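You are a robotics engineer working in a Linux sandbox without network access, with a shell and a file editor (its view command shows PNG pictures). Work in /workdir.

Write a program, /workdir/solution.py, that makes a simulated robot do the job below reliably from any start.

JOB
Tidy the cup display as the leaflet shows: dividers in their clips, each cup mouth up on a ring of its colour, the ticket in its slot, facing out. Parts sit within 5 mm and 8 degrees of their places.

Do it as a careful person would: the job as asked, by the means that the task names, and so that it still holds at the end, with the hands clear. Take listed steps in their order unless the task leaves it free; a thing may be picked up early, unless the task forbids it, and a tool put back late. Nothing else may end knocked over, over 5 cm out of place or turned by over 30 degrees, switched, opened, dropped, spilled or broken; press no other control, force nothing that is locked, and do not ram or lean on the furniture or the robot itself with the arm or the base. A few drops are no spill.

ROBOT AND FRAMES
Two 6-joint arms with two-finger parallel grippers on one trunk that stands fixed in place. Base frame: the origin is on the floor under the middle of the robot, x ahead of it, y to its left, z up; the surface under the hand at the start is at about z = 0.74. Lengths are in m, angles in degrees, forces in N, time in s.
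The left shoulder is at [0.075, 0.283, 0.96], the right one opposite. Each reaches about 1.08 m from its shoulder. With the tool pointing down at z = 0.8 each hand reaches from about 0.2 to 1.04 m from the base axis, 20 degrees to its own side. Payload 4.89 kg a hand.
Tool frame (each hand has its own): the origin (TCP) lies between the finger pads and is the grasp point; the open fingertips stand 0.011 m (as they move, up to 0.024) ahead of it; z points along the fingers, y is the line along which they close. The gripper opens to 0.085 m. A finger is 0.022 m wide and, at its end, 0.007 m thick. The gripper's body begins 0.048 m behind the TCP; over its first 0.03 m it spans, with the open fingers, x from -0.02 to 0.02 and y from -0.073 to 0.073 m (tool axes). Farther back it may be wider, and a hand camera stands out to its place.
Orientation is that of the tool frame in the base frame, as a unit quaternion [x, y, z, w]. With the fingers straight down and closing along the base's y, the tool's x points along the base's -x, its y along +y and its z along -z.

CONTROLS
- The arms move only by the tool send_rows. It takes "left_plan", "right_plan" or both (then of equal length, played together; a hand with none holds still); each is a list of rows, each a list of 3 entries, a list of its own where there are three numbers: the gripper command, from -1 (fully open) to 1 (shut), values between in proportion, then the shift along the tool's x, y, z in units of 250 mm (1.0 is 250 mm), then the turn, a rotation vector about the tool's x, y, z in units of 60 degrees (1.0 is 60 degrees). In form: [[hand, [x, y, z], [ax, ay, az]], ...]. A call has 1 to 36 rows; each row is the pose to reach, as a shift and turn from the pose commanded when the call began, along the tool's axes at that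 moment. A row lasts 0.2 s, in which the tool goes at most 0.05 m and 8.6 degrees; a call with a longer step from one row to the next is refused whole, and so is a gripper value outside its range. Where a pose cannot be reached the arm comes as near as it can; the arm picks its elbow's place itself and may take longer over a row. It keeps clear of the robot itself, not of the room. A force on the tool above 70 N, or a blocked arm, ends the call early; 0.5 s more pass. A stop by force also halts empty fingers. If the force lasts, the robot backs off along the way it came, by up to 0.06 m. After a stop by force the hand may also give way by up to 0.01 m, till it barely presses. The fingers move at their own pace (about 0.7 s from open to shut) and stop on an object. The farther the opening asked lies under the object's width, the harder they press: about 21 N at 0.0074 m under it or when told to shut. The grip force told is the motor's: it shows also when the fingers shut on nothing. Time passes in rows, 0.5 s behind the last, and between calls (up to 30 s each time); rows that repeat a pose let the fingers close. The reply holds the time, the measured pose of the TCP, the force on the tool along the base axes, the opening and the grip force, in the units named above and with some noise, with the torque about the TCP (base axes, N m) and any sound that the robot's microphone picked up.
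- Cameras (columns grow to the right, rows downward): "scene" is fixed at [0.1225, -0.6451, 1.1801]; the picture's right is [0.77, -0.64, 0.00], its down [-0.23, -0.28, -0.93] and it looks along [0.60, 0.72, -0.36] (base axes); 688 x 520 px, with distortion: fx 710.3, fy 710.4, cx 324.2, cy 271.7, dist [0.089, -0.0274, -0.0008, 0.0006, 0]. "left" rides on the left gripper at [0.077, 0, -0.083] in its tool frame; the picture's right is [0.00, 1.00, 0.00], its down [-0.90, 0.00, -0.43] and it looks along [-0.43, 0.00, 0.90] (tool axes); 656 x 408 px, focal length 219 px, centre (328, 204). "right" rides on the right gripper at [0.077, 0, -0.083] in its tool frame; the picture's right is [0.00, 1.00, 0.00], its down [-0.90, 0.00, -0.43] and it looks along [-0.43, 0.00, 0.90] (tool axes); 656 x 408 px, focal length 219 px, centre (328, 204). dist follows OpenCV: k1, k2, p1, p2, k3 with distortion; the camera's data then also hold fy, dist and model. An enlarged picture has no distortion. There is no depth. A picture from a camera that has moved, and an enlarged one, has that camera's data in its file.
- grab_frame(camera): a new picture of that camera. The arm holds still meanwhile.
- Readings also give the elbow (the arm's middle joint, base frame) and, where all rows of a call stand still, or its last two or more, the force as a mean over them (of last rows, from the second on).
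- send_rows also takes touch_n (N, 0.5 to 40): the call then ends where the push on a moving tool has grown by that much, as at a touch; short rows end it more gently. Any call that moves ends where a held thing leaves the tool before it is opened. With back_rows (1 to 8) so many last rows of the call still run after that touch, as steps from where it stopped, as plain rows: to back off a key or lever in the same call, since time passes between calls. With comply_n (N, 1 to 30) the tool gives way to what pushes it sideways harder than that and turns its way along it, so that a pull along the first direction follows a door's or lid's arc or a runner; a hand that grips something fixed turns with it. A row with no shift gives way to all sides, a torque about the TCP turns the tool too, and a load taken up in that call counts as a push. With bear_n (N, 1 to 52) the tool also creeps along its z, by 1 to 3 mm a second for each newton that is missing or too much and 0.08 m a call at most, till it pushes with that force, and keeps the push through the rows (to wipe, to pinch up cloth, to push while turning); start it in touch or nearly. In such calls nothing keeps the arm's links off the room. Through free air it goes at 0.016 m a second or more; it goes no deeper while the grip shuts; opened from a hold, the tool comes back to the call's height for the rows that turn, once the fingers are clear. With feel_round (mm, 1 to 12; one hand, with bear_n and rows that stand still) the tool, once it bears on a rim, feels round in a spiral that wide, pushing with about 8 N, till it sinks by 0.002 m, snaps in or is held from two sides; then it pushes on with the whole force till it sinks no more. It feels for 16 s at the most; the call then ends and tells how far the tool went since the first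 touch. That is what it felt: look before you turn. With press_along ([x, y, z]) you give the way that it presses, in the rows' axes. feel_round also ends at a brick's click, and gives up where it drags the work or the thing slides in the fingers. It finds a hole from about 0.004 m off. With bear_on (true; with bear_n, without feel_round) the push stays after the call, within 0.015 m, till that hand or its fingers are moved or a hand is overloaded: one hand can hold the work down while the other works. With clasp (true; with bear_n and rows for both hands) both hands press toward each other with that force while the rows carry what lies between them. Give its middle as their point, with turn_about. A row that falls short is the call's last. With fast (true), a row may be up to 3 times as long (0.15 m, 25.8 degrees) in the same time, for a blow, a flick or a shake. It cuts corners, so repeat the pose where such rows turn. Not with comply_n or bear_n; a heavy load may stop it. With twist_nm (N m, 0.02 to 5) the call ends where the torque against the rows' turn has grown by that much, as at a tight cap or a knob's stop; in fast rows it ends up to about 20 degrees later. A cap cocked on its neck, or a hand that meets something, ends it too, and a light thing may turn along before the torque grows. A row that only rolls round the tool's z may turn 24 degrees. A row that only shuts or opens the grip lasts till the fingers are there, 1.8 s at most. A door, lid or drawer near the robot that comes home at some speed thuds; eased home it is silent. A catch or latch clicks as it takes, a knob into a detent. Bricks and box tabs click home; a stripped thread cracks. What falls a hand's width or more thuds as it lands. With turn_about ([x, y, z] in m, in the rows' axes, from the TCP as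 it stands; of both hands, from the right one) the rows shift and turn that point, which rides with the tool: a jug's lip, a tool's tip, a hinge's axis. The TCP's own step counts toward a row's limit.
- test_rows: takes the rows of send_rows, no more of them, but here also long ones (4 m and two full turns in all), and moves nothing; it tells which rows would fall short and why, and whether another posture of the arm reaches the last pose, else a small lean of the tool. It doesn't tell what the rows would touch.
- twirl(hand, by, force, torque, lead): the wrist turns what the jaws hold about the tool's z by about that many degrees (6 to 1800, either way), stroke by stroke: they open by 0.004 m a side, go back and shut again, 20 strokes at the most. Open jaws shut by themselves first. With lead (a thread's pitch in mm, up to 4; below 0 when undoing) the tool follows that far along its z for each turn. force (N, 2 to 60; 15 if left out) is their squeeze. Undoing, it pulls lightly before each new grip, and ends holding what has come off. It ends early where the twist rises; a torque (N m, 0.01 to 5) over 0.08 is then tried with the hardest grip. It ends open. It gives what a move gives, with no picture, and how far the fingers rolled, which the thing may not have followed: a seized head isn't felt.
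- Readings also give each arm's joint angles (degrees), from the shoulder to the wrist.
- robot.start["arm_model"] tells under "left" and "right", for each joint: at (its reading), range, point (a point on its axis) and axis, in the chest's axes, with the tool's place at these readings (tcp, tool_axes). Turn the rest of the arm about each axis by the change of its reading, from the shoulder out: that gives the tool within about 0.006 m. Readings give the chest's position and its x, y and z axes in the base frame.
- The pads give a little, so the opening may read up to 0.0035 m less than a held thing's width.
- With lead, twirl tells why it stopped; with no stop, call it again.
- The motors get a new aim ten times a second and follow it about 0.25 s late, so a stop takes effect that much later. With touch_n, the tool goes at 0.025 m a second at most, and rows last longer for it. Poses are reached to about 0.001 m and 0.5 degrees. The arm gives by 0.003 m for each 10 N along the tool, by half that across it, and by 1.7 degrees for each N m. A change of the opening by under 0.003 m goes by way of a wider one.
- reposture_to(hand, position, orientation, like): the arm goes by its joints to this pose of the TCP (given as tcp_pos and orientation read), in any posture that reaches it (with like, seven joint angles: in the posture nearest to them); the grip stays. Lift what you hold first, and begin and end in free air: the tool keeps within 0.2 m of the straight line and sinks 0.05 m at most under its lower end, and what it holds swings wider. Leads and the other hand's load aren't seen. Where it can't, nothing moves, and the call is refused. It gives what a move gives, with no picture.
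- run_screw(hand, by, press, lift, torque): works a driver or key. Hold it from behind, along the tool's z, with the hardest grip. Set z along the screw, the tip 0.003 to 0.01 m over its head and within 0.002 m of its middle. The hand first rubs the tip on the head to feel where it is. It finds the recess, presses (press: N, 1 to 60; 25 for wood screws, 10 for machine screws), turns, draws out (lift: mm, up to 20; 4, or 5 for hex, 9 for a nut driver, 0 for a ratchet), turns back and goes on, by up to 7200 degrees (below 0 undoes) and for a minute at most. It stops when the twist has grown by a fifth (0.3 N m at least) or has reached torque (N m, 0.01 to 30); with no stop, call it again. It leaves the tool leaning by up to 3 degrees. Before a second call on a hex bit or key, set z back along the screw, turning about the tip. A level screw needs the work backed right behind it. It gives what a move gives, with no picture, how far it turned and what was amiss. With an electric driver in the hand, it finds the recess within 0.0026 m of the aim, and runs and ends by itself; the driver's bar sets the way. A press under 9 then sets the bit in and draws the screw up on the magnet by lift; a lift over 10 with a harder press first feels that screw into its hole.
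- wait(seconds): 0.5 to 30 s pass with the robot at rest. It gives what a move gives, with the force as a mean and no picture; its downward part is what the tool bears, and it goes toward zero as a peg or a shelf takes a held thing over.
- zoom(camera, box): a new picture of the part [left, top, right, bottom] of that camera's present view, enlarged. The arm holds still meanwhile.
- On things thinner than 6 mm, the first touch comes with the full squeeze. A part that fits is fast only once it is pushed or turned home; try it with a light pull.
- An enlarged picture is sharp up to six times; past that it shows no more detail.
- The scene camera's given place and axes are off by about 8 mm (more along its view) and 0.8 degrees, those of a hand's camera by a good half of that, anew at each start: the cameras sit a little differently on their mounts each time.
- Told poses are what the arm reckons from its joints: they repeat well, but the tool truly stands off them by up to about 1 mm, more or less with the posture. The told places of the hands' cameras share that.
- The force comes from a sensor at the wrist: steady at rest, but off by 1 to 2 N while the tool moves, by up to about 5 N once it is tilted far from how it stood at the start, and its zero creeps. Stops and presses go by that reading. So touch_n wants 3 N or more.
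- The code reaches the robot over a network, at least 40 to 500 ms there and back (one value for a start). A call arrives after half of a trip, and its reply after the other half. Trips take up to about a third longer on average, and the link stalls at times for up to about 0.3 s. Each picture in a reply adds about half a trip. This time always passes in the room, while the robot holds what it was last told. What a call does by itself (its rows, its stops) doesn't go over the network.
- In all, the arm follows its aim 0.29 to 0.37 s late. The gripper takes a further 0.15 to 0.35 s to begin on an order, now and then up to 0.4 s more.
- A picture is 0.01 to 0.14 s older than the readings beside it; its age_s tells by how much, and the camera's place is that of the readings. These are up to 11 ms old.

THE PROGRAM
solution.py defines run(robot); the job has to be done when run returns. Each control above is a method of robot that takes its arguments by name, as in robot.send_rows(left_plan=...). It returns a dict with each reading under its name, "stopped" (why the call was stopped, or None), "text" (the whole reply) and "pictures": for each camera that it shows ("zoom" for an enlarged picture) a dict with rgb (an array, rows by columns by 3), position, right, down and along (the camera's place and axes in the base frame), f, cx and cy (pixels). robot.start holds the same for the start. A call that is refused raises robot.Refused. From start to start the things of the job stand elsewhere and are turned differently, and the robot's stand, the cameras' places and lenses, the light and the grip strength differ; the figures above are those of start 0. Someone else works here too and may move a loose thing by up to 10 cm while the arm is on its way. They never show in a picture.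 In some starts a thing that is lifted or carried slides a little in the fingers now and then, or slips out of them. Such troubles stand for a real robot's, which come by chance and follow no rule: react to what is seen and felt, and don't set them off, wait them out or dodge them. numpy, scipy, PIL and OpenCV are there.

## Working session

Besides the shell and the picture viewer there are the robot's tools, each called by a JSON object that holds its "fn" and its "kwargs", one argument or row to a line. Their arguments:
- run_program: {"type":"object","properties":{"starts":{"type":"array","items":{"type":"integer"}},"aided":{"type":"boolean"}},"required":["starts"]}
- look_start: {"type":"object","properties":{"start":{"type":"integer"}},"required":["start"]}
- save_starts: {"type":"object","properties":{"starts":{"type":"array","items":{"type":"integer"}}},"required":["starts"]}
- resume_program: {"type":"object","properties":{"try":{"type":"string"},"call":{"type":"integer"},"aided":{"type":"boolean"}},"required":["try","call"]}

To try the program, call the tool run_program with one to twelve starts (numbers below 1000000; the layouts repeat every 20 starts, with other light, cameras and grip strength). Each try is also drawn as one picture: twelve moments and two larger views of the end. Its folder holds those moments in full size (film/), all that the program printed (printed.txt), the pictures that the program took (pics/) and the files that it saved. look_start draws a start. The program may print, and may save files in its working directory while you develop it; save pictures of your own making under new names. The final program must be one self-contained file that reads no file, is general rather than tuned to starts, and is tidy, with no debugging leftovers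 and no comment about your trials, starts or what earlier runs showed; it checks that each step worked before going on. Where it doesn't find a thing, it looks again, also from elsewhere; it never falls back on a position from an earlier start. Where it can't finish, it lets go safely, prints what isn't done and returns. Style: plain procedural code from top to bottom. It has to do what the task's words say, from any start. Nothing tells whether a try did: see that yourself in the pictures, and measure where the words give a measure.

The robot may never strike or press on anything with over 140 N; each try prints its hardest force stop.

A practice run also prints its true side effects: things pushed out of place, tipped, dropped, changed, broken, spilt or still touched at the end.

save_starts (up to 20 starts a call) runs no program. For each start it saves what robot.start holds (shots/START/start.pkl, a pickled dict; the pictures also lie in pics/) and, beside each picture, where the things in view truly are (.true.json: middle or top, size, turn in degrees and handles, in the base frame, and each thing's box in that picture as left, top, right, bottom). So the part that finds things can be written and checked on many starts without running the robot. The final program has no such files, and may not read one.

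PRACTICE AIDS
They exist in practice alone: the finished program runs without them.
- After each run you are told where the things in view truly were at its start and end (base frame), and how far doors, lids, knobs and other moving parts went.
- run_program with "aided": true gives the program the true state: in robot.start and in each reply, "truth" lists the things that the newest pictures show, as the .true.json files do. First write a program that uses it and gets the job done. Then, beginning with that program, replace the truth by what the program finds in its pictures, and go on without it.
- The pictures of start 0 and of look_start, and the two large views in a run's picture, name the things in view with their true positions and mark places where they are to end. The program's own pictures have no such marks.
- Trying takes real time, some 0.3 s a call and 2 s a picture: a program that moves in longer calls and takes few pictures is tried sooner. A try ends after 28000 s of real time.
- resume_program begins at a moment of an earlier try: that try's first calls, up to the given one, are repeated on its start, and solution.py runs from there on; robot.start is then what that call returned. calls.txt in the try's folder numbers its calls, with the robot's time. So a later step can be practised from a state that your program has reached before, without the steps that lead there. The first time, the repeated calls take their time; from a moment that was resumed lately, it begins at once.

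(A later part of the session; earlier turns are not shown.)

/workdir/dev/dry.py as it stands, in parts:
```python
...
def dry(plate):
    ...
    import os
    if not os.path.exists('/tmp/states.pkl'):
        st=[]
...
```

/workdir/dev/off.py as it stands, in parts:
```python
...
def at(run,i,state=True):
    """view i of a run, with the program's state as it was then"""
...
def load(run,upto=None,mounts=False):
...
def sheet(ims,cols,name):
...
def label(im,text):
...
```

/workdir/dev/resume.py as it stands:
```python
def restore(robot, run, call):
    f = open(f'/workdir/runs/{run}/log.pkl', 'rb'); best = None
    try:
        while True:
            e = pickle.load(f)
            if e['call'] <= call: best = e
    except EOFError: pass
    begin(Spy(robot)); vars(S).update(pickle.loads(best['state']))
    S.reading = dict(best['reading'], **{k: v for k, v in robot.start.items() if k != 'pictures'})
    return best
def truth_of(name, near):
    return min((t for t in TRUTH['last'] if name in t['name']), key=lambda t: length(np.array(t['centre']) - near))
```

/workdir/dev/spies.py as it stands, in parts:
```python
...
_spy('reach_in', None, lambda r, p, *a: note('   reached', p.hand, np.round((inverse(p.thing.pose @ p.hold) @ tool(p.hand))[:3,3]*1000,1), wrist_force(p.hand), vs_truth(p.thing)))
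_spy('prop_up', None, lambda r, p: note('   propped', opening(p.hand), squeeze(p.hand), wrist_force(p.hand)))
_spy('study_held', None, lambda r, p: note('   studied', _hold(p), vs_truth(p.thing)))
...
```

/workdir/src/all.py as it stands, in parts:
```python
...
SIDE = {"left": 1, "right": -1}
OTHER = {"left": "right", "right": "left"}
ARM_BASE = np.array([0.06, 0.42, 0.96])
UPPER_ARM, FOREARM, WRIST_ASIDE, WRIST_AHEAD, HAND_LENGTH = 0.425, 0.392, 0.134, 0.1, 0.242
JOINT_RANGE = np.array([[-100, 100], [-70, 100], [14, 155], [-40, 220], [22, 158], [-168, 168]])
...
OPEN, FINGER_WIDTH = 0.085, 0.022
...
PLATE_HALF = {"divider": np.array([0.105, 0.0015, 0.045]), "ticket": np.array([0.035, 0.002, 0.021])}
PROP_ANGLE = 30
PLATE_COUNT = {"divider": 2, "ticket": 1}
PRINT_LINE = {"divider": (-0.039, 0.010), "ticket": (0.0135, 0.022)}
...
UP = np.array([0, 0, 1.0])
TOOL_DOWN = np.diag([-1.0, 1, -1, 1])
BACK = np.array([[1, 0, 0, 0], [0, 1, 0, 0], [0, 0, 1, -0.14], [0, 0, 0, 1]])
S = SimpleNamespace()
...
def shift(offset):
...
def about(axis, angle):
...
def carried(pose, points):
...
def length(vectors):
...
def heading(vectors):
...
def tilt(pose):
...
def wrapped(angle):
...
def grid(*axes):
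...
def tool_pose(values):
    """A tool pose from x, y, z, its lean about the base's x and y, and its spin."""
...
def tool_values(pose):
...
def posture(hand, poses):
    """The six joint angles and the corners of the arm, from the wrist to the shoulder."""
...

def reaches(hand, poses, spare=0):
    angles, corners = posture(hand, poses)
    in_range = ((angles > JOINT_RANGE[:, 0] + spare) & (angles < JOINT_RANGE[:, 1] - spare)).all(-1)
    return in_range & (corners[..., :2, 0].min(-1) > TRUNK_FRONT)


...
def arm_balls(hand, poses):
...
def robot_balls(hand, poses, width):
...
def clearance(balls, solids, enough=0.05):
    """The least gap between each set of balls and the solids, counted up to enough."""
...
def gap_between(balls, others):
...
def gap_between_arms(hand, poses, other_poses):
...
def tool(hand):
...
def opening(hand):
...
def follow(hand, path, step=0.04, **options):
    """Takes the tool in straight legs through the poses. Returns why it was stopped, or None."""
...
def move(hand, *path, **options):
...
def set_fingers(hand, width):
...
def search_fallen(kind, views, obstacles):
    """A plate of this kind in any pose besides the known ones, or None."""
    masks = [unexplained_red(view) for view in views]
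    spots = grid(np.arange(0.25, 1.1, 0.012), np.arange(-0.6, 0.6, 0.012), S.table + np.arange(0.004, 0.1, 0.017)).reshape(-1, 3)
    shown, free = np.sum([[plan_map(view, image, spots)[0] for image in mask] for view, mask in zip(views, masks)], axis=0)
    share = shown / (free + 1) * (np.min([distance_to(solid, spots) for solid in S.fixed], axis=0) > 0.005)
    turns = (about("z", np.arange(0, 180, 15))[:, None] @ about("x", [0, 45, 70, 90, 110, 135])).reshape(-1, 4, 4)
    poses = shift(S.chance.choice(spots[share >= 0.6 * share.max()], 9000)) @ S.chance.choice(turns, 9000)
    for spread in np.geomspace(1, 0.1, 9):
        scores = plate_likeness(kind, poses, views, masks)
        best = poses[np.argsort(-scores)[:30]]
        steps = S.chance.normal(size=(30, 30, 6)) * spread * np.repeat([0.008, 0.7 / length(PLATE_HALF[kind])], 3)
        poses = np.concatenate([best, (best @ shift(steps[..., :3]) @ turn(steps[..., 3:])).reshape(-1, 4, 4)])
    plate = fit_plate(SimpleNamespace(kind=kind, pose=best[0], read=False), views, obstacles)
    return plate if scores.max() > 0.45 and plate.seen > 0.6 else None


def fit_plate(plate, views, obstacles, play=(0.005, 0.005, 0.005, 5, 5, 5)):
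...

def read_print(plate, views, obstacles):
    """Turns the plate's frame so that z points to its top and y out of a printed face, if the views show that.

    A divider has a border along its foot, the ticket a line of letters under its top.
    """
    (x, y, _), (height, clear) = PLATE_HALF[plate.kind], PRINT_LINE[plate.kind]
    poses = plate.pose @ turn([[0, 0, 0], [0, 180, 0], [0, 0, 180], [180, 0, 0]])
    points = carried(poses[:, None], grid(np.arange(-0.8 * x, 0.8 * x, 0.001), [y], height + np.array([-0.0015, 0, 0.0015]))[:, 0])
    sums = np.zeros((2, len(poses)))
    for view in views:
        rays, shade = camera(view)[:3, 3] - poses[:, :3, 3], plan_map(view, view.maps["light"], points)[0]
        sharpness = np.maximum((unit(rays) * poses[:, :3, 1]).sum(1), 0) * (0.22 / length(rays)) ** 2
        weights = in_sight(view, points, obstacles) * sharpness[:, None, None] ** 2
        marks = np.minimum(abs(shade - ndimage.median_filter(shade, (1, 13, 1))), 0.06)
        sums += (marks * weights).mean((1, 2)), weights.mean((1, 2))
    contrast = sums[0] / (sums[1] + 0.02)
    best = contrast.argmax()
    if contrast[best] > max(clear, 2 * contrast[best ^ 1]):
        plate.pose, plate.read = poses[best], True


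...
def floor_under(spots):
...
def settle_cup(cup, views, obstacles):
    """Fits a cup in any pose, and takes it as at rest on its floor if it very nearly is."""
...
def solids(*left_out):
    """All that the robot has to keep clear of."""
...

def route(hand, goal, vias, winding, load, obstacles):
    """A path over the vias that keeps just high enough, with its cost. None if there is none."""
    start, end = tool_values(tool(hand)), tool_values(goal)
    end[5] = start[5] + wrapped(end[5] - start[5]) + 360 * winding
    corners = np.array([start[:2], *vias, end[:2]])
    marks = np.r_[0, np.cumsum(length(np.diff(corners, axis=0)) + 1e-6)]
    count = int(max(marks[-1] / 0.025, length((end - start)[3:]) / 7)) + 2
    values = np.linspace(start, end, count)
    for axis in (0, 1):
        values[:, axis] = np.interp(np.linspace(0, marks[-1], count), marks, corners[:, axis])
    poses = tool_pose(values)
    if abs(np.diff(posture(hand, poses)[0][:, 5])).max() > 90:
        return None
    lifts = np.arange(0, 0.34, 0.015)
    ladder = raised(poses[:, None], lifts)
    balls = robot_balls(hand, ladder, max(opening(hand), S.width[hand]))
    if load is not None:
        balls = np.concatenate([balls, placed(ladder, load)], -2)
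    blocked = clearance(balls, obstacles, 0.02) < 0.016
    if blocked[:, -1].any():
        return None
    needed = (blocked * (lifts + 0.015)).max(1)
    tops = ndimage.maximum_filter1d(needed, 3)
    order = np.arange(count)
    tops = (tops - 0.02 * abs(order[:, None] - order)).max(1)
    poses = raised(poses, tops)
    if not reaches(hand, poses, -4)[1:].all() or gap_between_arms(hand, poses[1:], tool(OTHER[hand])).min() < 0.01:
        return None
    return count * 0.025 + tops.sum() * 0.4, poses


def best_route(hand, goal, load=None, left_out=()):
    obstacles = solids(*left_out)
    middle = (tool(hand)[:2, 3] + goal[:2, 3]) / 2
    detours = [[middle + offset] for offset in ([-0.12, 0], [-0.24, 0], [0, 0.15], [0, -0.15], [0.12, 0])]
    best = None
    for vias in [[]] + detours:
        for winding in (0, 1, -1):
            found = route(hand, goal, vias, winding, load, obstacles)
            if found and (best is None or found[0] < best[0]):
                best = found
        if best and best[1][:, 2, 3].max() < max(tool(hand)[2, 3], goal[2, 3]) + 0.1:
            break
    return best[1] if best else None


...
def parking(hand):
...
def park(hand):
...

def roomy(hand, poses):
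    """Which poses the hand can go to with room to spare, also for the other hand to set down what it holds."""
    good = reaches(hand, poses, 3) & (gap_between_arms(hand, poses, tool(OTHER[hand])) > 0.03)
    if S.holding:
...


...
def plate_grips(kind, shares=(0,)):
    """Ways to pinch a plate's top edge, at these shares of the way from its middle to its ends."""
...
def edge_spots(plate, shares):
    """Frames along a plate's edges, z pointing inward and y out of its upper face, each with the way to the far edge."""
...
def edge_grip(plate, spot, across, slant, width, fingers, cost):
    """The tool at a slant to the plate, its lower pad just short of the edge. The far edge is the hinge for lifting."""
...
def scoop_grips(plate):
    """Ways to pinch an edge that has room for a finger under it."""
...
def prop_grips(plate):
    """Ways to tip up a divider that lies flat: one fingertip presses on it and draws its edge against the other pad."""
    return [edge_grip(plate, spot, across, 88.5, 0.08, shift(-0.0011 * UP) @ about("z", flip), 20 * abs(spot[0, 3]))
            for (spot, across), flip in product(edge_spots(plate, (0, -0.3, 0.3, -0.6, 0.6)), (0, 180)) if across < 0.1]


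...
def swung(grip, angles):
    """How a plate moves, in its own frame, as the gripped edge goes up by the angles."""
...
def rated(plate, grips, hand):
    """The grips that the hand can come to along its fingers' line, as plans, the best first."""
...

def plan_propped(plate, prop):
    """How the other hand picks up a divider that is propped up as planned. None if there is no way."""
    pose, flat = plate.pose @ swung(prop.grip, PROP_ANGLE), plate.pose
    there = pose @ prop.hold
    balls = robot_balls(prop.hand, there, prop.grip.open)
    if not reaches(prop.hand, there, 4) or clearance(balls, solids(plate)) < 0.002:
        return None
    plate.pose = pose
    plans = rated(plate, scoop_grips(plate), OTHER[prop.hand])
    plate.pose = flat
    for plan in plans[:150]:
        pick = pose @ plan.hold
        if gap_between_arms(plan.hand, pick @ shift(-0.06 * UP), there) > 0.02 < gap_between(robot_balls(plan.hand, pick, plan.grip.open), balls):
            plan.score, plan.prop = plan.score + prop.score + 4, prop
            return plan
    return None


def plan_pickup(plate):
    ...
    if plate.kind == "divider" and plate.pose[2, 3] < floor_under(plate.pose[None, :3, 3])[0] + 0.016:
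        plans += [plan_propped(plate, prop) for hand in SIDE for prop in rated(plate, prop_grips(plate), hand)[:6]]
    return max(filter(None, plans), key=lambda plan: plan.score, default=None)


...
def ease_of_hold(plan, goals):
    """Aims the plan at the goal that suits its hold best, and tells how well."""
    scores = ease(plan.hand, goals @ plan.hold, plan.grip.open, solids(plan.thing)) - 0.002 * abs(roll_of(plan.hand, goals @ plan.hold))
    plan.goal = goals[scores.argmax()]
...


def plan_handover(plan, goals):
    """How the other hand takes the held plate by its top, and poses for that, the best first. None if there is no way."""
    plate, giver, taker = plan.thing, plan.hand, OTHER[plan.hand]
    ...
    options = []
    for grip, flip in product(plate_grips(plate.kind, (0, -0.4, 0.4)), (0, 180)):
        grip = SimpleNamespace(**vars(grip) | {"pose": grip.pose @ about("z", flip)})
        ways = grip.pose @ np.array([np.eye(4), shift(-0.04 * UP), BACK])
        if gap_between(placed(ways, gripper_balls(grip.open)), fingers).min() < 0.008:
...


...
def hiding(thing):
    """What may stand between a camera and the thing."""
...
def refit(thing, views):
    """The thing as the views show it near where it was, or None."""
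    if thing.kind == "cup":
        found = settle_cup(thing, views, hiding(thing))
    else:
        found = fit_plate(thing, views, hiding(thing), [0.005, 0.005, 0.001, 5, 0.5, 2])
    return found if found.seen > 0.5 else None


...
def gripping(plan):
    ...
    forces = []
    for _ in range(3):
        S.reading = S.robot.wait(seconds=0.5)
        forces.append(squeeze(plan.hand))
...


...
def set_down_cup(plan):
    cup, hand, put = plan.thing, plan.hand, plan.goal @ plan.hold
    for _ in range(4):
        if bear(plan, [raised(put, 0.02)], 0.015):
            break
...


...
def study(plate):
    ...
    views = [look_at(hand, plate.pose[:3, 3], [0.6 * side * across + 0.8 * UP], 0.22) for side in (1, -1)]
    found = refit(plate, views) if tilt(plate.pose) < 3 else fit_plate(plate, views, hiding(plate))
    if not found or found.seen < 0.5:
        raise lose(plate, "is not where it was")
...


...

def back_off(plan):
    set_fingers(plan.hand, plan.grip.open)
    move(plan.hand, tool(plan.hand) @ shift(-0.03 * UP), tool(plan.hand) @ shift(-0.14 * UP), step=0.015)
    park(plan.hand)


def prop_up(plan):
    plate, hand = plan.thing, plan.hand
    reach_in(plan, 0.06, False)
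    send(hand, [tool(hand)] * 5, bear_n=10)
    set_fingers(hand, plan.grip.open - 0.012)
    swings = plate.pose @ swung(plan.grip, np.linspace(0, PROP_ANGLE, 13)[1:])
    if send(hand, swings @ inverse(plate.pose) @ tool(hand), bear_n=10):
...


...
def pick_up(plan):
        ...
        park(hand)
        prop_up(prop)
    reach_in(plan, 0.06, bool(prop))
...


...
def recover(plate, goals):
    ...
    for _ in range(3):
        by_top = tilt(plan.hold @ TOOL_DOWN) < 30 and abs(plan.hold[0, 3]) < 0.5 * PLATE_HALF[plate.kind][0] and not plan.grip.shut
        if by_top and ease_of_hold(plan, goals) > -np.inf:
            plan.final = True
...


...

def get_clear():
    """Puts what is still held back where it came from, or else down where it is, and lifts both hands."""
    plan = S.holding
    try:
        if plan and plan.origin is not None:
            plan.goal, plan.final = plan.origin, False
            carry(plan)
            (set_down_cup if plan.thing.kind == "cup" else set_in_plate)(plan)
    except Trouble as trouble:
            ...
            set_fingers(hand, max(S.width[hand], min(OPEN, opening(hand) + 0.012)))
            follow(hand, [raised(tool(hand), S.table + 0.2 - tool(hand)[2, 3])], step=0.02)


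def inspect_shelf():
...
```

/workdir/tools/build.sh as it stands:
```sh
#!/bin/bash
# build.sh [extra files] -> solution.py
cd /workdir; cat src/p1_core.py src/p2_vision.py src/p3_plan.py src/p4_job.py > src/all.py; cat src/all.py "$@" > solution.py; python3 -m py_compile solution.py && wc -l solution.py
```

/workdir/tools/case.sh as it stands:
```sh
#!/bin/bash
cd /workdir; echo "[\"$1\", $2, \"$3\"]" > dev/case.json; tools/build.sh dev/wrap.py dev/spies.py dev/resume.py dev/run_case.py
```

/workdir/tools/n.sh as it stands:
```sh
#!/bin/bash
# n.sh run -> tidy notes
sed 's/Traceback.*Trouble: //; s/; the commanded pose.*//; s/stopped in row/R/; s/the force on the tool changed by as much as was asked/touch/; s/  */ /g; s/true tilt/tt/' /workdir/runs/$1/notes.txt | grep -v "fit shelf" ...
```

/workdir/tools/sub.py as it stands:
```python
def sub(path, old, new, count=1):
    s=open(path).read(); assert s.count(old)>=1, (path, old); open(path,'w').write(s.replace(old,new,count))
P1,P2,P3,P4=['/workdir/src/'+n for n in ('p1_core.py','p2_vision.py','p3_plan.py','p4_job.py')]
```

```bash
cd /workdir; tools/n.sh 029_start1 330; ls runs/029_start1 runs/029_start1/film; tail -30 runs/029_start1/calls.txt | cut -c1-200
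```

```text
[c22 v9 t248] STOCK True 12 [('divider', [0.708, 0.03, 0.797], 0), ('ticket', [0.645, -0.44, 0.766], 1), ('green cup', [0.503, -0.277, 0.765], 83), ('green cup', [0.772, 0.264, 0.765], 83), ('green cup', [0.661, 0.125, 0.772], 0), ('orange cup', [0.747, 0.131, 0.765], 83), ('orange cup', [0.442, 0.2, 0.772], 0), ('blue cup', [0.
[c26 v11 t259] fit divider seen 0.87/123 moved [-0.5 1.2 -0.6] 1.1
[c26 v11 t259] read True
[c26 v11 t259] == PICKUP divider left slant 20 open 0.0193 shut 0 [111. 0. -35.] toollean 65 score -14.9 prop [ 0. 14. -8.] at [ 666.4 -304.5 754.6] tilt 108.8 | err [-0.6 0.5 -0.4] tt 108 yaw 0.0
[c29 v12 t269] fit divider seen 1.00/74 moved [ 0. -0.4 0.1] 0.0
[c31 v12 t272] reached right [-0.3 -0.5 0.1] [ 0.1 -0.8 0.2] at [ 666.4 -304.8 754.7] tilt 108.8 | err [-0.6 0.2 -0.3] tt 108 yaw 0.0
[c34 v12 t279] propped 0.0749 23.3 [-1.6 -4.8 27.6]
[c38 v14 t287] fit divider seen 0.99/97 moved [ 2.2 -1.7 -0.2] 0.7
[c40 v14 t291] reached left [-0.4 0.1 0.4] [-0.3 -0.6 1.7] at [ 668.6 -293. 773.4] tilt 139.5 | err [-0.4 -1. -0.6] tt 138 yaw 0.0
[c41 v14 t292] back_off right 0.0745 22.6 [ 0.3 0.1 27.3] | other 0.0095 25.7 [-1.9 -3.2 0.7]
[c43 v14 t298] TROUBLE a move of the right hand ended early (the arm fell short) | 
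runs/029_start1:
calls.txt
film
film.png
log.pkl
notes.txt
pics
printed.txt
solution.py

runs/029_start1/film:
00_0s.png
01_21s.png
02_42s.png
03_52s.png
04_75s.png
05_114s.png
06_141s.png
07_168s.png
08_203s.png
09_231s.png
10_274s.png
11_304s.png
117 241.1 s grab_frame
118 244.5 s send_rows
119 244.6 s grab_frame
120 247.8 s send_rows
121 247.9 s grab_frame
122 255.8 s send_rows
123 255.9 s grab_frame
124 259.2 s send_rows
125 259.3 s grab_frame
126 265.0 s send_rows
127 268.7 s send_rows
128 268.8 s grab_frame
129 270.0 s send_rows
130 271.7 s send_rows
131 274.0 s send_rows
132 275.7 s send_rows
133 278.8 s send_rows
134 286.5 s send_rows
135 287.4 s send_rows
136 287.4 s grab_frame
137 287.7 s grab_frame
138 288.9 s send_rows
139 290.6 s send_rows
140 292.3 s send_rows
141 295.3 s send_rows
142 298.0 s send_rows
143 299.5 s send_rows
144 301.6 s send_rows
145 302.9 s send_rows
146 304.4 s send_rows
```

View /workdir/runs/029_start1/film.png

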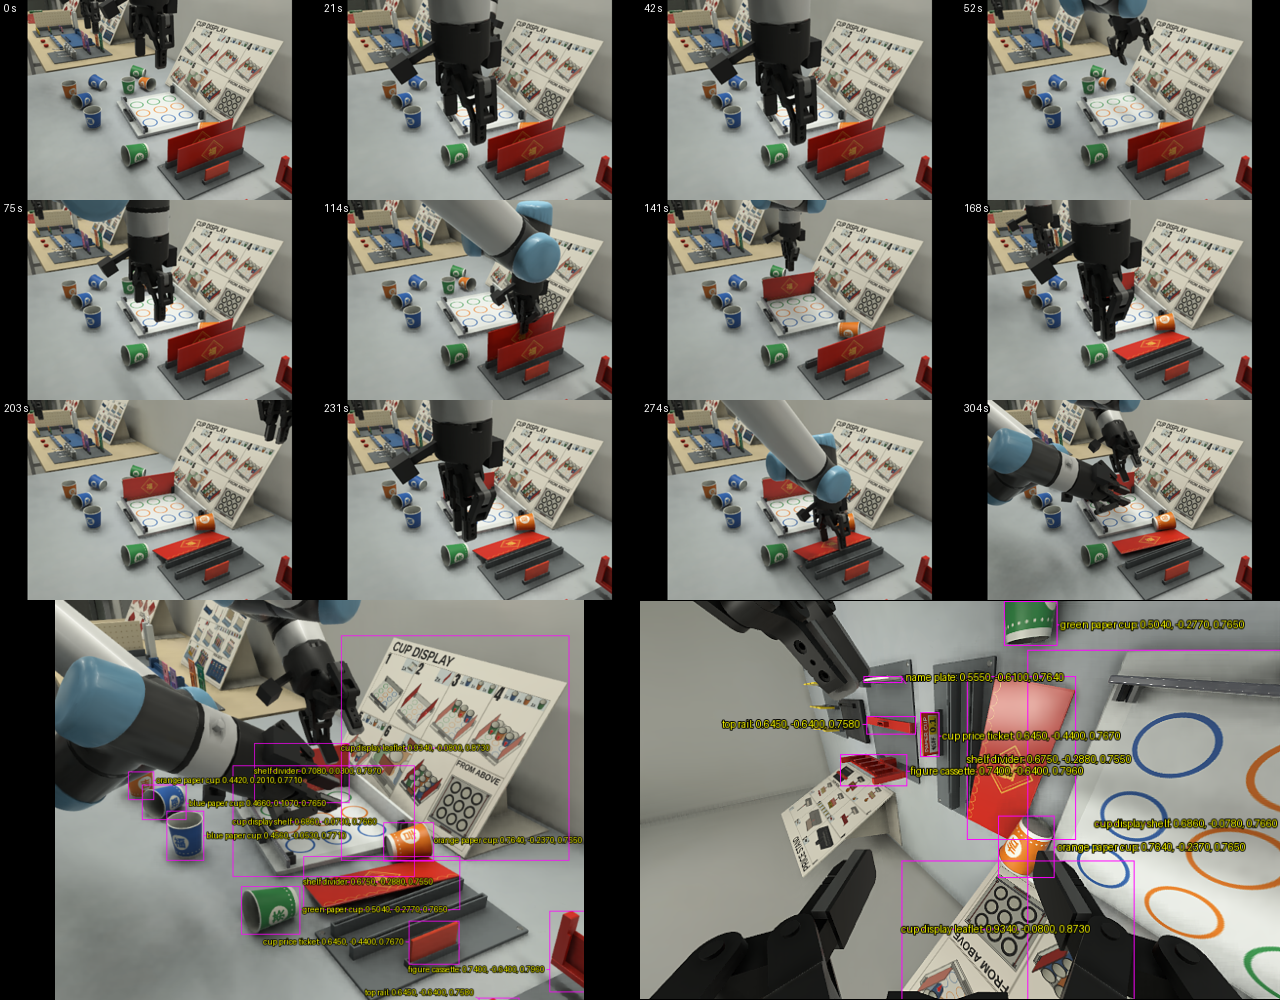

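```bash
cd /workdir; cut -c1-400 runs/029_start1/notes.txt | tail -8; cd dev; cat > t17.py <<'E'
from off import *
v=at('029_start1',14)
for h in SIDE:
    T=tool(h); print(h,tool_values(T),S.reading[h+'_joint angles'],posture(h,T)[0], opening(h))
T=tool('right')
for d in (0.03,0.06,0.1,0.14,0.2): print(d,posture('right',T@shift(-d*UP))[0],posture('right',T@shift(-d*UP))[1][:2].ravel())
E
python3 t17.py
```

```text
[c26 v11 t259] == PICKUP divider left slant 20 open 0.0193 shut 0 [111.   0. -35.] toollean 65 score -14.9 prop [ 0. 14. -8.] at [ 666.4 -304.5  754.6] tilt 108.8 | err [-0.6  0.5 -0.4] true tilt 108 yaw 0.0
[c29 v12 t269]       fit divider seen 1.00/74 moved [ 0.  -0.4  0.1] 0.0
[c31 v12 t272]    reached right [-0.3 -0.5  0.1] [ 0.1 -0.8  0.2] at [ 666.4 -304.8  754.7] tilt 108.8 | err [-0.6  0.2 -0.3] true tilt 108 yaw 0.0
[c34 v12 t279]    propped 0.0749 23.3 [-1.6 -4.8 27.6]
[c38 v14 t287]       fit divider seen 0.99/97 moved [ 2.2 -1.7 -0.2] 0.7
[c40 v14 t291]    reached left [-0.4  0.1  0.4] [-0.3 -0.6  1.7] at [ 668.6 -293.   773.4] tilt 139.5 | err [-0.4 -1.  -0.6] true tilt 138 yaw 0.0
[c41 v14 t292]    back_off right 0.0745 22.6 [ 0.3  0.1 27.3] | other 0.0095 25.7 [-1.9 -3.2  0.7]
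[c43 v14 t298] TROUBLE Traceback (most recent call last): |   File "solution.py", line 1634, in back_off |     move(plan.hand, tool(plan.hand) @ shift(-0.03 * UP), tool(plan.hand) @ shift(-0.14 * UP), step=0.015) |     ~~~~^^^^^^^^^^^^^^^^^^^^^^^^^^^^^^^^^^^^^^^^^^^^^^^^^^^^^^^^^^^^^^^^^^^^^^^^^^^^^^^^^^^^^^^^^^^^^^^^^ |   File "solution.py", line 327, in move |     raise Trouble(f"a move of the {
left [  0.508  -0.312   0.836   2.872 -58.414 -43.725] [62.0, 63.5, 0.0, 65.0, 163.1, 140.5, 1.6] [ 62.048  63.422  65.166 163.302  39.488   1.548] 0.0194
right [  0.669  -0.288   0.789 -46.156  -0.336   0.249] [15.4, 44.5, 0.0, 91.2, 120.5, 134.2, 21.4] [-15.439  44.374  91.358 120.628 134.154 -21.346] 0.0749
0.03 [-17.212  43.227  88.922 115.404 133.668 -23.713] [ 0.667 -0.092  0.978  0.576 -0.12   1.007]
0.06 [-18.943  42.361  86.141 110.197 133.146 -25.984] [ 0.667 -0.07   0.999  0.578 -0.101  1.03 ]
0.1 [-21.181  41.657  81.887 103.283 132.407 -28.862] [ 0.667 -0.041  1.026  0.58  -0.075  1.061]
0.14 [-23.339  41.481  76.981  96.387 131.627 -31.571] [ 0.667 -0.012  1.054  0.582 -0.049  1.092]
0.2 [-26.425  42.267  68.252  85.979 130.406 -35.328] [ 0.667  0.031  1.096  0.585 -0.009  1.137]
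```

```bash
cd /workdir/dev; cat >> t17.py <<'E'
L=tool('left')
for d in (0,0.03,0.06,0.1,0.14,0.2):
    P=T@shift(-d*UP)
    print(d,gap_between_arms('right',P,L),gap_between(arm_balls('right',P),arm_balls('left',L)))
    a,b=arm_balls('right',P),arm_balls('left',L)
    g=length(a[:,None,:3]-b[None,:,:3])-a[:,None,3]-b[None,:,3]
    print(np.unravel_index(g.argmin(),g.shape))
E
python3 t17.py | tail -12; grep -n "142\|141" ../runs/029_start1/calls.txt; ls ../runs/029_start1/pics | tail -5
```

```text
0 0.04994549346775734 0.07118823255379492
(np.int64(16), np.int64(2))
0.03 0.06794953910720539 0.07650944460488568
(np.int64(16), np.int64(2))
0.06 0.07576695931307947 0.0813774452567278
(np.int64(16), np.int64(2))
0.1 0.08713135631675273 0.08713135631675273
(np.int64(16), np.int64(2))
0.14 0.09201341350653525 0.09201341350653525
(np.int64(16), np.int64(2))
0.2 0.09355519217259058 0.09355519217259058
(np.int64(13), np.int64(12))
141:141 295.3 s send_rows
142:142 298.0 s send_rows
156_right.png
165_left.json
165_left.png
166_right.json
166_right.png
```

```bash
cd /workdir; cat > /tmp/e1.py <<'E'
import sys; sys.path.insert(0,'/workdir/tools')
from sub import *
sub(P1,'PROP_ANGLE = 30\n','')
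sub(P1,'''def reaches(hand, poses, spare=0):''','''def tool_at(hand, angles):
    """The tool's pose at these joint angles."""
    swing, lift, bend, pitch, yaw, roll = np.moveaxis(angles, -1, 0)
    arm = shift(ARM_BASE * [1, SIDE[hand], 1]) @ about("z", -swing) @ about("y", lift) @ shift(UPPER_ARM * UP) @ about("y", bend)
    wrist = arm @ shift([0, -SIDE[hand] * WRIST_ASIDE, FOREARM]) @ about("y", -pitch) @ shift([WRIST_AHEAD, 0, 0])
    return wrist @ about("x", 90 - yaw) @ TOOL_DOWN @ about("z", -roll) @ shift(HAND_LENGTH * UP)


def reaches(hand, poses, spare=0):''')
sub(P3,'''def route(hand, goal, vias, winding, load, obstacles):
    """A path over the vias that keeps just high enough, with its cost. None if there is none."""
    start, end = tool_values(tool(hand)), tool_values(goal)
''','''def line_over(hand, goal, vias, winding):
    start, end = tool_values(tool(hand)), tool_values(goal)
''')
sub(P3,'''    poses = tool_pose(values)
    if abs(np.diff(posture''','''    return tool_pose(values)


def line_of_joints(hand, goal):
    start, end = posture(hand, np.array([tool(hand), goal]))[0]
    return tool_at(hand, np.linspace(start, end, int(abs(end - start).sum() / 6) + 2))


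def route(hand, poses, load, obstacles):
    """The line of poses raised just enough to pass over the obstacles, with its cost. None if that can't be done."""
    if abs(np.diff(posture''')
sub(P3,'''    order = np.arange(count)
''','''    order = np.arange(len(poses))
''')
sub(P3,'''    if not reaches(hand, poses, -4)[1:].all() or gap_between_arms(hand, poses[1:], tool(OTHER[hand])).min() < 0.01:
        return None
    return count * 0.025 + tops.sum() * 0.4, poses
''','''    apart = gap_between_arms(hand, np.array([tool(hand), *poses]), tool(OTHER[hand]))
    if not reaches(hand, poses, -4)[1:].all() or apart.min() < min(0.01, apart[0] - 0.002):
        return None
    return len(poses) * 0.025 + tops.sum() * 0.4, poses
''')
sub(P3,'''            found = route(hand, goal, vias, winding, load, obstacles)''','''            found = route(hand, line_over(hand, goal, vias, winding), load, obstacles)''')
sub(P3,'''    return best[1] if best else None
''','''    best = best or route(hand, line_of_joints(hand, goal), load, obstacles)
    return best[1] if best else None
''')
sub(P3,'''def roomy(hand, poses):''','''def park_both():
    for hand in sorted(SIDE, key=lambda hand: best_route(hand, parking(hand)) is None):
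        park(hand)


def roomy(hand, poses):''')
sub(P3,'''def plan_propped(plate, prop):
    """How the other hand picks up a divider that is propped up as planned. None if there is no way."""
    pose, flat = plate.pose @ swung(prop.grip, PROP_ANGLE), plate.pose
    there = pose @ prop.hold
    balls = robot_balls(prop.hand, there, prop.grip.open)
    if not reaches(prop.hand, there, 4) or clearance(balls, solids(plate)) < 0.002:
        return None
''','''def plan_propped(plate, prop, angle):
    """How the other hand picks up a divider that is propped up by the angle. None if there is no way."""
    pose, flat = plate.pose @ swung(prop.grip, angle), plate.pose
    there = pose @ prop.hold @ np.array([np.eye(4), BACK])
    balls = robot_balls(prop.hand, there[0], prop.grip.open)
    if not reaches(prop.hand, there, 4).all() or clearance(balls, solids(plate)) < 0.001:
        return None
''')
sub(P3,'''        if gap_between_arms(plan.hand, pick @ shift(-0.06 * UP), there) > 0.02 < gap_between(robot_balls(plan.hand, pick, plan.grip.open), balls):
            plan.score, plan.prop = plan.score + prop.score + 4, prop
''','''        apart = gap_between_arms(plan.hand, pick @ shift(-0.06 * UP), there).min()
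        if min(apart, gap_between(robot_balls(plan.hand, pick, plan.grip.open), balls)) > 0.02:
            plan.score, plan.prop, plan.prop_angle = plan.score + prop.score + 4, prop, angle
''')
sub(P3,'''        plans += [plan_propped(plate, prop) for hand in SIDE for prop in rated(plate, prop_grips(plate), hand)[:6]]''',
'''        props = [prop for hand in SIDE for prop in rated(plate, prop_grips(plate), hand)[:6]]
        plans += [plan_propped(plate, prop, 30) or plan_propped(plate, prop, 22) or plan_propped(plate, prop, 15) for prop in props]''')
sub(P3,'''    """Aims the plan at the goal that suits its hold best, and tells how well."""
''','''    """Aims the plan at the goal that suits its hold best, and tells how well. Only a pinch near the top's middle will do."""
    if plan.grip.shut or abs(plan.hold[0, 3]) > 0.053 or tilt(plan.hold @ TOOL_DOWN) > 45:
        return -np.inf
''')
sub(P3,'''    """How the other hand takes the held plate by its top, and poses for that, the best first. None if there is no way."""''',
'''    """Ways for the other hand to take the held plate, by its top if it can, each with a pose for that. The best come first."""''')
sub(P3,'''    for grip, flip in product(plate_grips(plate.kind, (0, -0.4, 0.4)), (0, 180)):
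        grip = SimpleNamespace(**vars(grip) | {"pose": grip.pose @ about("z", flip)})
''','''    longer = shift((PLATE_HALF[plate.kind] @ [1, 0, -1]) * UP)
    edges = [(np.eye(4), (0, -0.4, 0.4)), (about("y", 180), (0, -0.4, 0.4)), (about("y", 90) @ longer, [0]), (about("y", -90) @ longer, [0])]
    for grip, edge, flip in ((grip, edge, flip) for edge, shares in edges for grip in plate_grips(plate.kind, shares) for flip in (0, 180)):
        grip = SimpleNamespace(**vars(grip) | {"pose": edge @ grip.pose @ about("z", flip)})
''')
sub(P4,'''def back_off(plan):
    set_fingers(plan.hand, plan.grip.open)
    move(plan.hand, tool(plan.hand) @ shift(-0.03 * UP), tool(plan.hand) @ shift(-0.14 * UP), step=0.015)
    park(plan.hand)


def prop_up(plan):
''','''def back_off(plan):
    set_fingers(plan.hand, plan.grip.open)
    goal = tool(plan.hand) @ BACK
    follow(plan.hand, [tool(plan.hand) @ shift(-0.03 * UP)], step=0.01)
    move(plan.hand, goal, step=0.02)
    park(plan.hand)


def prop_up(plan, angle):
''')
sub(P4,'np.linspace(0, PROP_ANGLE, 13)','np.linspace(0, angle, 13)')
sub(P4,'        prop_up(prop)','        prop_up(prop, plan.prop_angle)')
sub(P4,'''        by_top = tilt(plan.hold @ TOOL_DOWN) < 30 and abs(plan.hold[0, 3]) < 0.5 * PLATE_HALF[plate.kind][0] and not plan.grip.shut
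        if by_top and ease_of_hold(plan, goals) > -np.inf:''','''        if ease_of_hold(plan, goals) > -np.inf:''')
sub(P4,'''    for _ in range(3):
        if ease_of_hold''','''    for _ in range(4):
        if ease_of_hold''')
sub(P4,'''    plan = S.holding
    try:
        if plan and plan.origin''','''    plan = S.holding
    if plan and gap_between_arms(plan.hand, tool(plan.hand), tool(OTHER[plan.hand])) < 0.02:
        set_fingers(OTHER[plan.hand], min(OPEN, opening(OTHER[plan.hand]) + 0.012))
        follow(OTHER[plan.hand], [tool(OTHER[plan.hand]) @ BACK], step=0.02)
    try:
        if plan and plan.origin''')
sub(P4,'''else down where it is, and lifts both hands."""''','''else down where it is, and takes both hands away."""''')
sub(P4,'''S.table + 0.2 - tool(hand)[2, 3])], step=0.02)
''','''S.table + 0.2 - tool(hand)[2, 3])], step=0.02)
    park_both()
''')
sub(P4,'''        get_clear()
        for hand in SIDE:
            park(hand)
''','''        get_clear()
''')
E
python3 /tmp/e1.py; sed -i "s/_spy('prop_up', None, lambda r, p: note/_spy('prop_up', None, lambda r, p, a: note/" dev/spies.py; tools/build.sh; cd dev; cat > t18.py <<'E'
from off import *
rng=np.random.default_rng(0)
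for h in SIDE:
    a=rng.uniform(JOINT_RANGE[:,0],JOINT_RANGE[:,1],(2000,6)); T=tool_at(h,a); b=posture(h,T)[0]
    print(h,np.mean(abs(wrapped(a-b)).max(1)<1e-3), abs(tool_at(h,b)-T)[reaches(h,T)].max())
E
python3 t18.py;  time python3 dry.py 2>&1 | cut -c1-330
```

```text
1880 solution.py
left 0.795 2.580158309228864e-13
right 0.788 2.6423307986078726e-13
025_start0 divider ok ['hand_over'] 2
025_start2 divider Trouble('no way was found to pick up the divider') place_plate>recover>make_room ['move_cup', 'take', 'move_cup', 'take'] 3
026_start1 divider ok ['prop_up', 'hand_over'] 3
026_start3 divider ok [] 1
026_start4 divider ok [] 1
026_start5 divider ok ['prop_up', 'hand_over'] 5
026_start6 divider ok ['take'] 0
026_start7 divider ok ['prop_up', 'hand_over'] 4
026_start8 divider ok [] 1
026_start9 divider ok ['hand_over'] 2
026_start10 divider Trouble('no way was found to pick up the divider') place_plate>recover>make_room ['move_cup', 'take'] 2
026_start19 divider ok [] 1
026_start1 ticket ok ['hand_over'] 2
026_start4 ticket ok ['hand_over'] 2
026_start7 ticket ok [('hit', 'pick_up', 'left', -7)] 1
026_start9 ticket Trouble('no way was found to pick up the ticket') place_plate>recover>make_room ['move_cup', 'take'] 2
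026_start19 ticket ok ['move_cup', 'take', 'hand_over', ('self', 'hand_over', 'left', 5), 'hand_over'] 4
real	0m34.203s
user	0m33.821s
sys	0m0.576s
```

```bash
cd /workdir/dev; cat > t19.py <<'E'
from dry import *
ims=[]
for run,kind,state in pickle.load(open('/tmp/states.pkl','rb')):
    if (run[-2:],kind) not in (('t2','divider'),('10','divider'),('t9','ticket'),('t7','ticket')): continue
    vars(S).update(pickle.loads(state))
    p=[t for t in S.things if t.kind==kind and not t.read][0]
    print(run,kind,dry(p))
    print(' plate',p.pose[:3,3],tilt(p.pose),'shelf',S.shelf.pose[:3,3])
    im=np.full((500,500,3),255,np.uint8); c=p.pose[:3,3]
    uv=lambda q:tuple((250-(np.array(q)-c)[[1,0]]*1000).astype(int).tolist())
    for so in solids()[1:]:
        k=carried(so.pose,grid([-1,1],[-1,1],[-1,1]).reshape(-1,3)*so.half)
        cv2.polylines(im,[cv2.convexHull(np.array([uv(q) for q in k]))],True,(0,160,0) if so.cup else (0,0,0))
    k=carried(p.pose,grid([-1,1],[-1,1],[-1,1]).reshape(-1,3)*PLATE_HALF[kind]); print(' corners z',(k[:,2]-S.table)*1000)
    cv2.polylines(im,[cv2.convexHull(np.array([uv(q) for q in k]))],True,(0,0,255),2)
    for q in k[[0,1,4,5]]: cv2.putText(im,f'{(q[2]-S.table)*1000:.0f}',uv(q),0,0.5,(255,0,0))
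    ims.append(label(im,run+kind))
    if kind=='divider':
      for hand in SIDE:
        pr=rated(p,prop_grips(p),hand); print('  ',hand,len(pr))
        for prop in pr[:6]:
            out=[]
            for a in (30,22,15):
                there=p.pose@swung(prop.grip,a)@prop.hold
                flat=p.pose; p.pose=flat@swung(prop.grip,a); n=len(rated(p,scoop_grips(p),OTHER[hand])); p.pose=flat
                out.append((a,bool(reaches(hand,there,4)),bool(reaches(hand,there@BACK,4)),round(clearance(robot_balls(hand,there,0.08),solids(p))*1000,1),n))
            print('     ',(p.pose@prop.hold)[:3,3],out)
sheet(ims,2,'a')
E
python3 t19.py
```

```text
025_start2 divider ("Trouble('no way was found to pick up the divider') place_plate>recover>make_room", ['move_cup', 'take', 'move_cup', 'take'], 4)
 plate [ 0.636 -0.15   0.741] 90.1639579268426 shelf [0.656 0.02  0.752]
 corners z [-2.525 -2.783  0.474  0.217  1.401  1.143  4.4    4.142]
   left 6
      [ 0.636 -0.158  0.755] [(30, True, True, np.float64(-2.7), 164), (22, True, True, np.float64(-2.4), 108), (15, True, True, np.float64(-1.5), 57)]
      [ 0.636 -0.158  0.755] [(30, True, True, np.float64(-2.7), 164), (22, True, True, np.float64(-2.4), 108), (15, True, True, np.float64(-1.5), 57)]
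      [ 0.663 -0.161  0.754] [(30, True, True, np.float64(-3.2), 164), (22, True, True, np.float64(-2.9), 108), (15, True, True, np.float64(-1.8), 57)]
      [ 0.663 -0.161  0.754] [(30, True, True, np.float64(-3.2), 164), (22, True, True, np.float64(-2.9), 108), (15, True, True, np.float64(-1.8), 57)]
      [ 0.69  -0.164  0.754] [(30, True, True, np.float64(-3.7), 164), (22, True, True, np.float64(-3.3), 108), (15, True, True, np.float64(-2.0), 57)]
      [ 0.69  -0.164  0.754] [(30, True, False, np.float64(-3.7), 164), (22, True, True, np.float64(-3.3), 108), (15, True, True, np.float64(-2.0), 57)]
   right 6
      [ 0.636 -0.158  0.755] [(30, True, True, np.float64(-2.7), 92), (22, True, True, np.float64(-2.4), 38), (15, True, True, np.float64(-1.5), 26)]
      [ 0.636 -0.158  0.755] [(30, True, True, np.float64(-2.7), 92), (22, True, True, np.float64(-2.4), 38), (15, True, True, np.float64(-1.5), 26)]
      [ 0.663 -0.161  0.754] [(30, True, True, np.float64(-3.2), 92), (22, True, True, np.float64(-2.9), 38), (15, True, True, np.float64(-1.8), 26)]
      [ 0.663 -0.161  0.754] [(30, True, True, np.float64(-3.2), 92), (22, True, True, np.float64(-2.9), 38), (15, True, True, np.float64(-1.8), 26)]
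      [ 0.69  -0.164  0.754] [(30, True, True, np.float64(-3.7), 92), (22, True, True, np.float64(-3.3), 38), (15, True, True, np.float64(-2.0), 26)]
      [ 0.69  -0.164  0.754] [(30, True, True, np.float64(-3.7), 92), (22, True, True, np.float64(-3.3), 38), (15, True, True, np.float64(-2.0), 26)]
026_start10 divider ("Trouble('no way was found to pick up the divider') place_plate>recover>make_room", ['move_cup', 'take'], 2)
 plate [ 0.672 -0.198  0.745] 93.55530102609004 shelf [0.623 0.016 0.752]
 corners z [ 5.518 -0.063  8.512  2.931  7.68   2.099 10.674  5.093]
   left 8
      [ 0.673 -0.189  0.759] [(30, False, False, np.float64(-8.1), 243), (22, False, False, np.float64(-2.9), 181), (15, True, False, np.float64(-1.1), 150)]
      [ 0.645 -0.189  0.759] [(30, False, False, np.float64(-8.0), 243), (22, True, False, np.float64(-2.3), 181), (15, True, False, np.float64(-0.5), 150)]
      [ 0.673 -0.189  0.759] [(30, False, False, np.float64(-8.1), 243), (22, False, False, np.float64(-2.9), 181), (15, True, False, np.float64(-1.1), 150)]
      [ 0.7   -0.19   0.758] [(30, False, False, np.float64(-7.8), 243), (22, False, False, np.float64(-3.6), 181), (15, False, False, np.float64(-1.7), 150)]
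      [ 0.617 -0.188  0.759] [(30, False, False, np.float64(-7.5), 243), (22, True, False, np.float64(-1.7), 181), (15, True, True, np.float64(0.1), 150)]
      [ 0.645 -0.189  0.759] [(30, False, False, np.float64(-8.0), 243), (22, True, False, np.float64(-2.3), 181), (15, True, False, np.float64(-0.5), 150)]
   right 4
      [ 0.673 -0.189  0.759] [(30, True, True, np.float64(-8.1), 276), (22, True, True, np.float64(-2.9), 216), (15, True, True, np.float64(-1.1), 185)]
      [ 0.645 -0.189  0.759] [(30, True, True, np.float64(-8.0), 276), (22, True, True, np.float64(-2.3), 216), (15, True, True, np.float64(-0.5), 185)]
      [ 0.7   -0.19   0.758] [(30, True, True, np.float64(-7.8), 276), (22, True, True, np.float64(-3.6), 216), (15, True, True, np.float64(-1.7), 185)]
      [ 0.617 -0.188  0.759] [(30, True, True, np.float64(-7.5), 276), (22, True, True, np.float64(-1.7), 216), (15, True, True, np.float64(0.1), 185)]
026_start7 ticket ('ok', [('hit', 'pick_up', 'left', -7)], 1)
 plate [0.565 0.226 0.771] 0.0 shelf [0.561 0.104 0.753]
 corners z [ 9. 51.  9. 51.  9. 51.  9. 51.]
026_start9 ticket ("Trouble('no way was found to pick up the ticket') place_plate>recover>make_room", ['move_cup', 'take'], 2)
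 plate [ 0.6   -0.203  0.742] 86.46872016932986 shelf [0.63  0.021 0.753]
 corners z [-2.291  0.296  1.701  4.288 -1.598  0.989  2.394  4.981]
```

View /workdir/view/a.png

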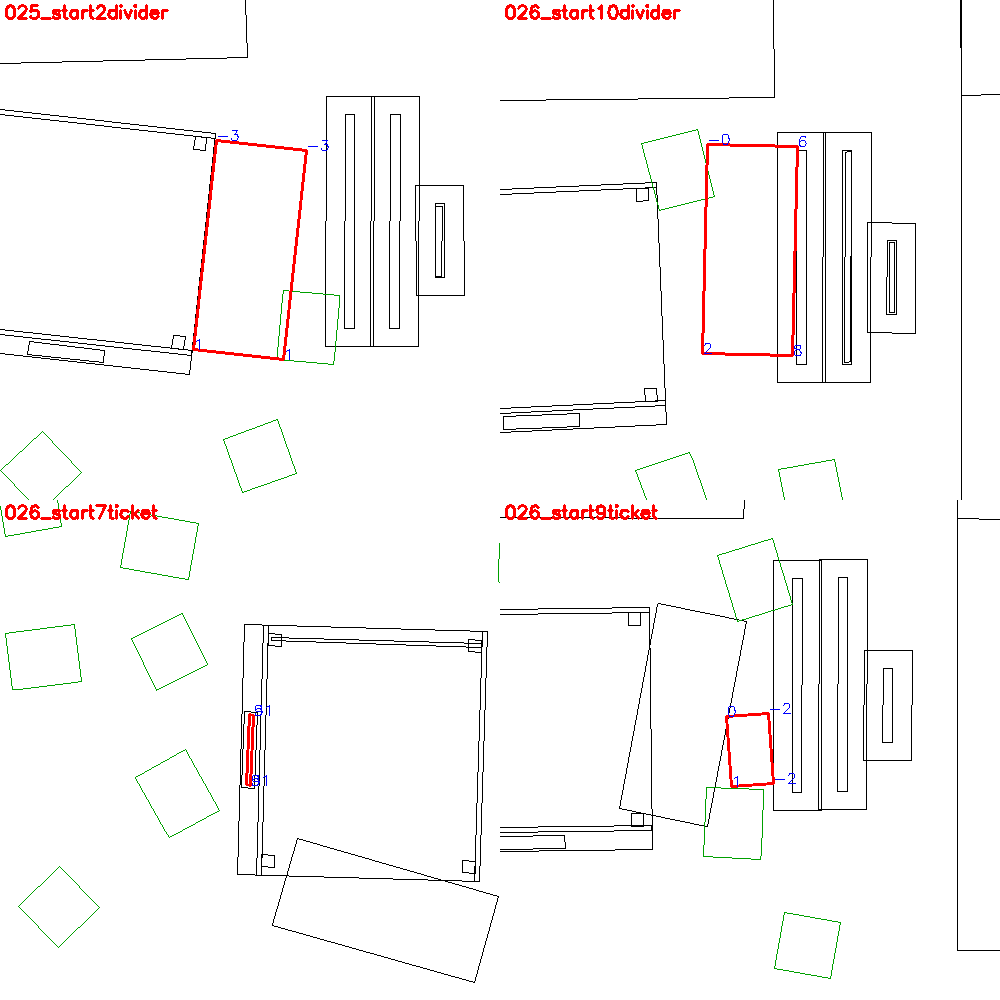

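```bash
cd /workdir; grep -h "TROUBLE\|has left" runs/0[12]*/notes.txt runs/0[12]*/printed.txt 2>/dev/null | grep -o "the [a-z]* \(cup \)\?has left the fingers" | sort | uniq -c; grep -l "divider has left\|ticket has left" runs/*/printed.txt; ls runs | sed 's/_.*//' | uniq -c | tr '\n' ' '
cat > /tmp/e2.py <<'E'
import sys; sys.path.insert(0,'/workdir/tools')
from sub import *
sub(P2,'''def read_print(plate''','''def settle_plate(plate, views, obstacles):
    """Fits a plate in any pose, and takes it as flat on its floor if it very nearly is."""
    free = fit_plate(plate, views, obstacles)
    spot, axes, half = free.pose[:3, 3], free.pose[:3, :3], PLATE_HALF[plate.kind]
    height = floor_under([spot])[0] + half[1]
    if abs(spot[2] - height) + abs(axes[2]) @ (half * [1, 0, 1]) > 0.004:
        return free
    free.pose = shift([*spot[:2], height]) @ about("z", heading(axes[:, 0])) @ about("x", 90 * np.sign(axes[2, 1]))
    return fit_plate(free, views, obstacles, [0.003, 0, 0.003, 0, 2, 0])


def read_print(plate''')
sub(P2,'''    plate = fit_plate(SimpleNamespace(kind=kind, pose=best[0], read=False), views, obstacles)''','''    plate = settle_plate(SimpleNamespace(kind=kind, pose=best[0], read=False), views, obstacles)''')
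sub(P4,'''    found = refit(plate, views) if tilt(plate.pose) < 3 else fit_plate(plate, views, hiding(plate))
    if not found or found.seen < 0.5:''','''    found = refit(plate, views)
    if not found:''')
sub(P4,'''        found = settle_cup(thing, views, hiding(thing))
    else:
''','''        found = settle_cup(thing, views, hiding(thing))
    elif tilt(thing.pose) > 8:
        found = settle_plate(thing, views, hiding(thing))
    else:
''')
sub(P3,'''    return [edge_grip(plate, spot, across, 88.5, 0.08, shift(-0.0011 * UP) @ about("z", flip), 20 * abs(spot[0, 3]))
            for (spot, across), flip in product(edge_spots(plate, (0, -0.3, 0.3, -0.6, 0.6)), (0, 180)) if across < 0.1]''',
'''    return [edge_grip(plate, spot, across, 88.5, width, shift(-0.0011 * UP) @ about("z", flip), 20 * abs(spot[0, 3]) + 100 * (0.08 - width))
            for (spot, across), width, flip in product(edge_spots(plate, (0, -0.3, 0.3, -0.6, 0.6)), (0.08, 0.064), (0, 180)) if across < 0.1]''')
sub(P3,'rated(plate, prop_grips(plate), hand)[:6]]','rated(plate, prop_grips(plate), hand)[:14]]')
E
python3 /tmp/e2.py; tools/build.sh; cd dev; rm /tmp/states.pkl; time python3 dry.py 2>&1 | cut -c1-330
```

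```text
      9 the blue cup has left the fingers
      2 the divider has left the fingers
      5 the green cup has left the fingers
     35 the orange cup has left the fingers
      2 the ticket has left the fingers
runs/013_start1/printed.txt
runs/023_start21/printed.txt
runs/027_start54/printed.txt
      1 002       1 003       1 004       1 005       1 006       2 007       8 008       3 009       3 010       2 011       2 012       6 013       1 014       1 015       1 016       1 017       1 018       1 019       9 020       1 021       1 022      11 023      12 024       2 025      10 026       5 027       1 028       1 029 1893 solution.py
025_start0 divider ok ['hand_over'] 2
025_start2 divider ok ['prop_up', 'hand_over'] 2
026_start1 divider ok ['prop_up', 'hand_over'] 4
026_start3 divider ok [] 1
026_start4 divider ok [] 1
026_start5 divider ok ['prop_up', 'hand_over'] 8
026_start6 divider ok ['take'] 0
026_start7 divider ok ['prop_up', 'hand_over'] 9
026_start8 divider ok [] 1
026_start9 divider ok ['hand_over'] 3
026_start10 divider ok ['prop_up', 'hand_over'] 2
026_start19 divider ok [] 1
026_start1 ticket ok ['hand_over'] 1
026_start4 ticket ok ['hand_over'] 1
026_start7 ticket ok [('hit', 'pick_up', 'left', -7)] 1
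026_start9 ticket Trouble('no way was found to pick up the ticket') place_plate>recover>make_room ['move_cup', 'take'] 1
026_start19 ticket ok ['move_cup', 'take', 'hand_over', ('self', 'hand_over', 'left', 5), 'hand_over'] 3
real	2m9.508s
user	2m8.806s
sys	0m0.867s
```

```bash
cd /workdir; tools/case.sh 026_start1 99 divider
```

```text
2006 solution.py
```

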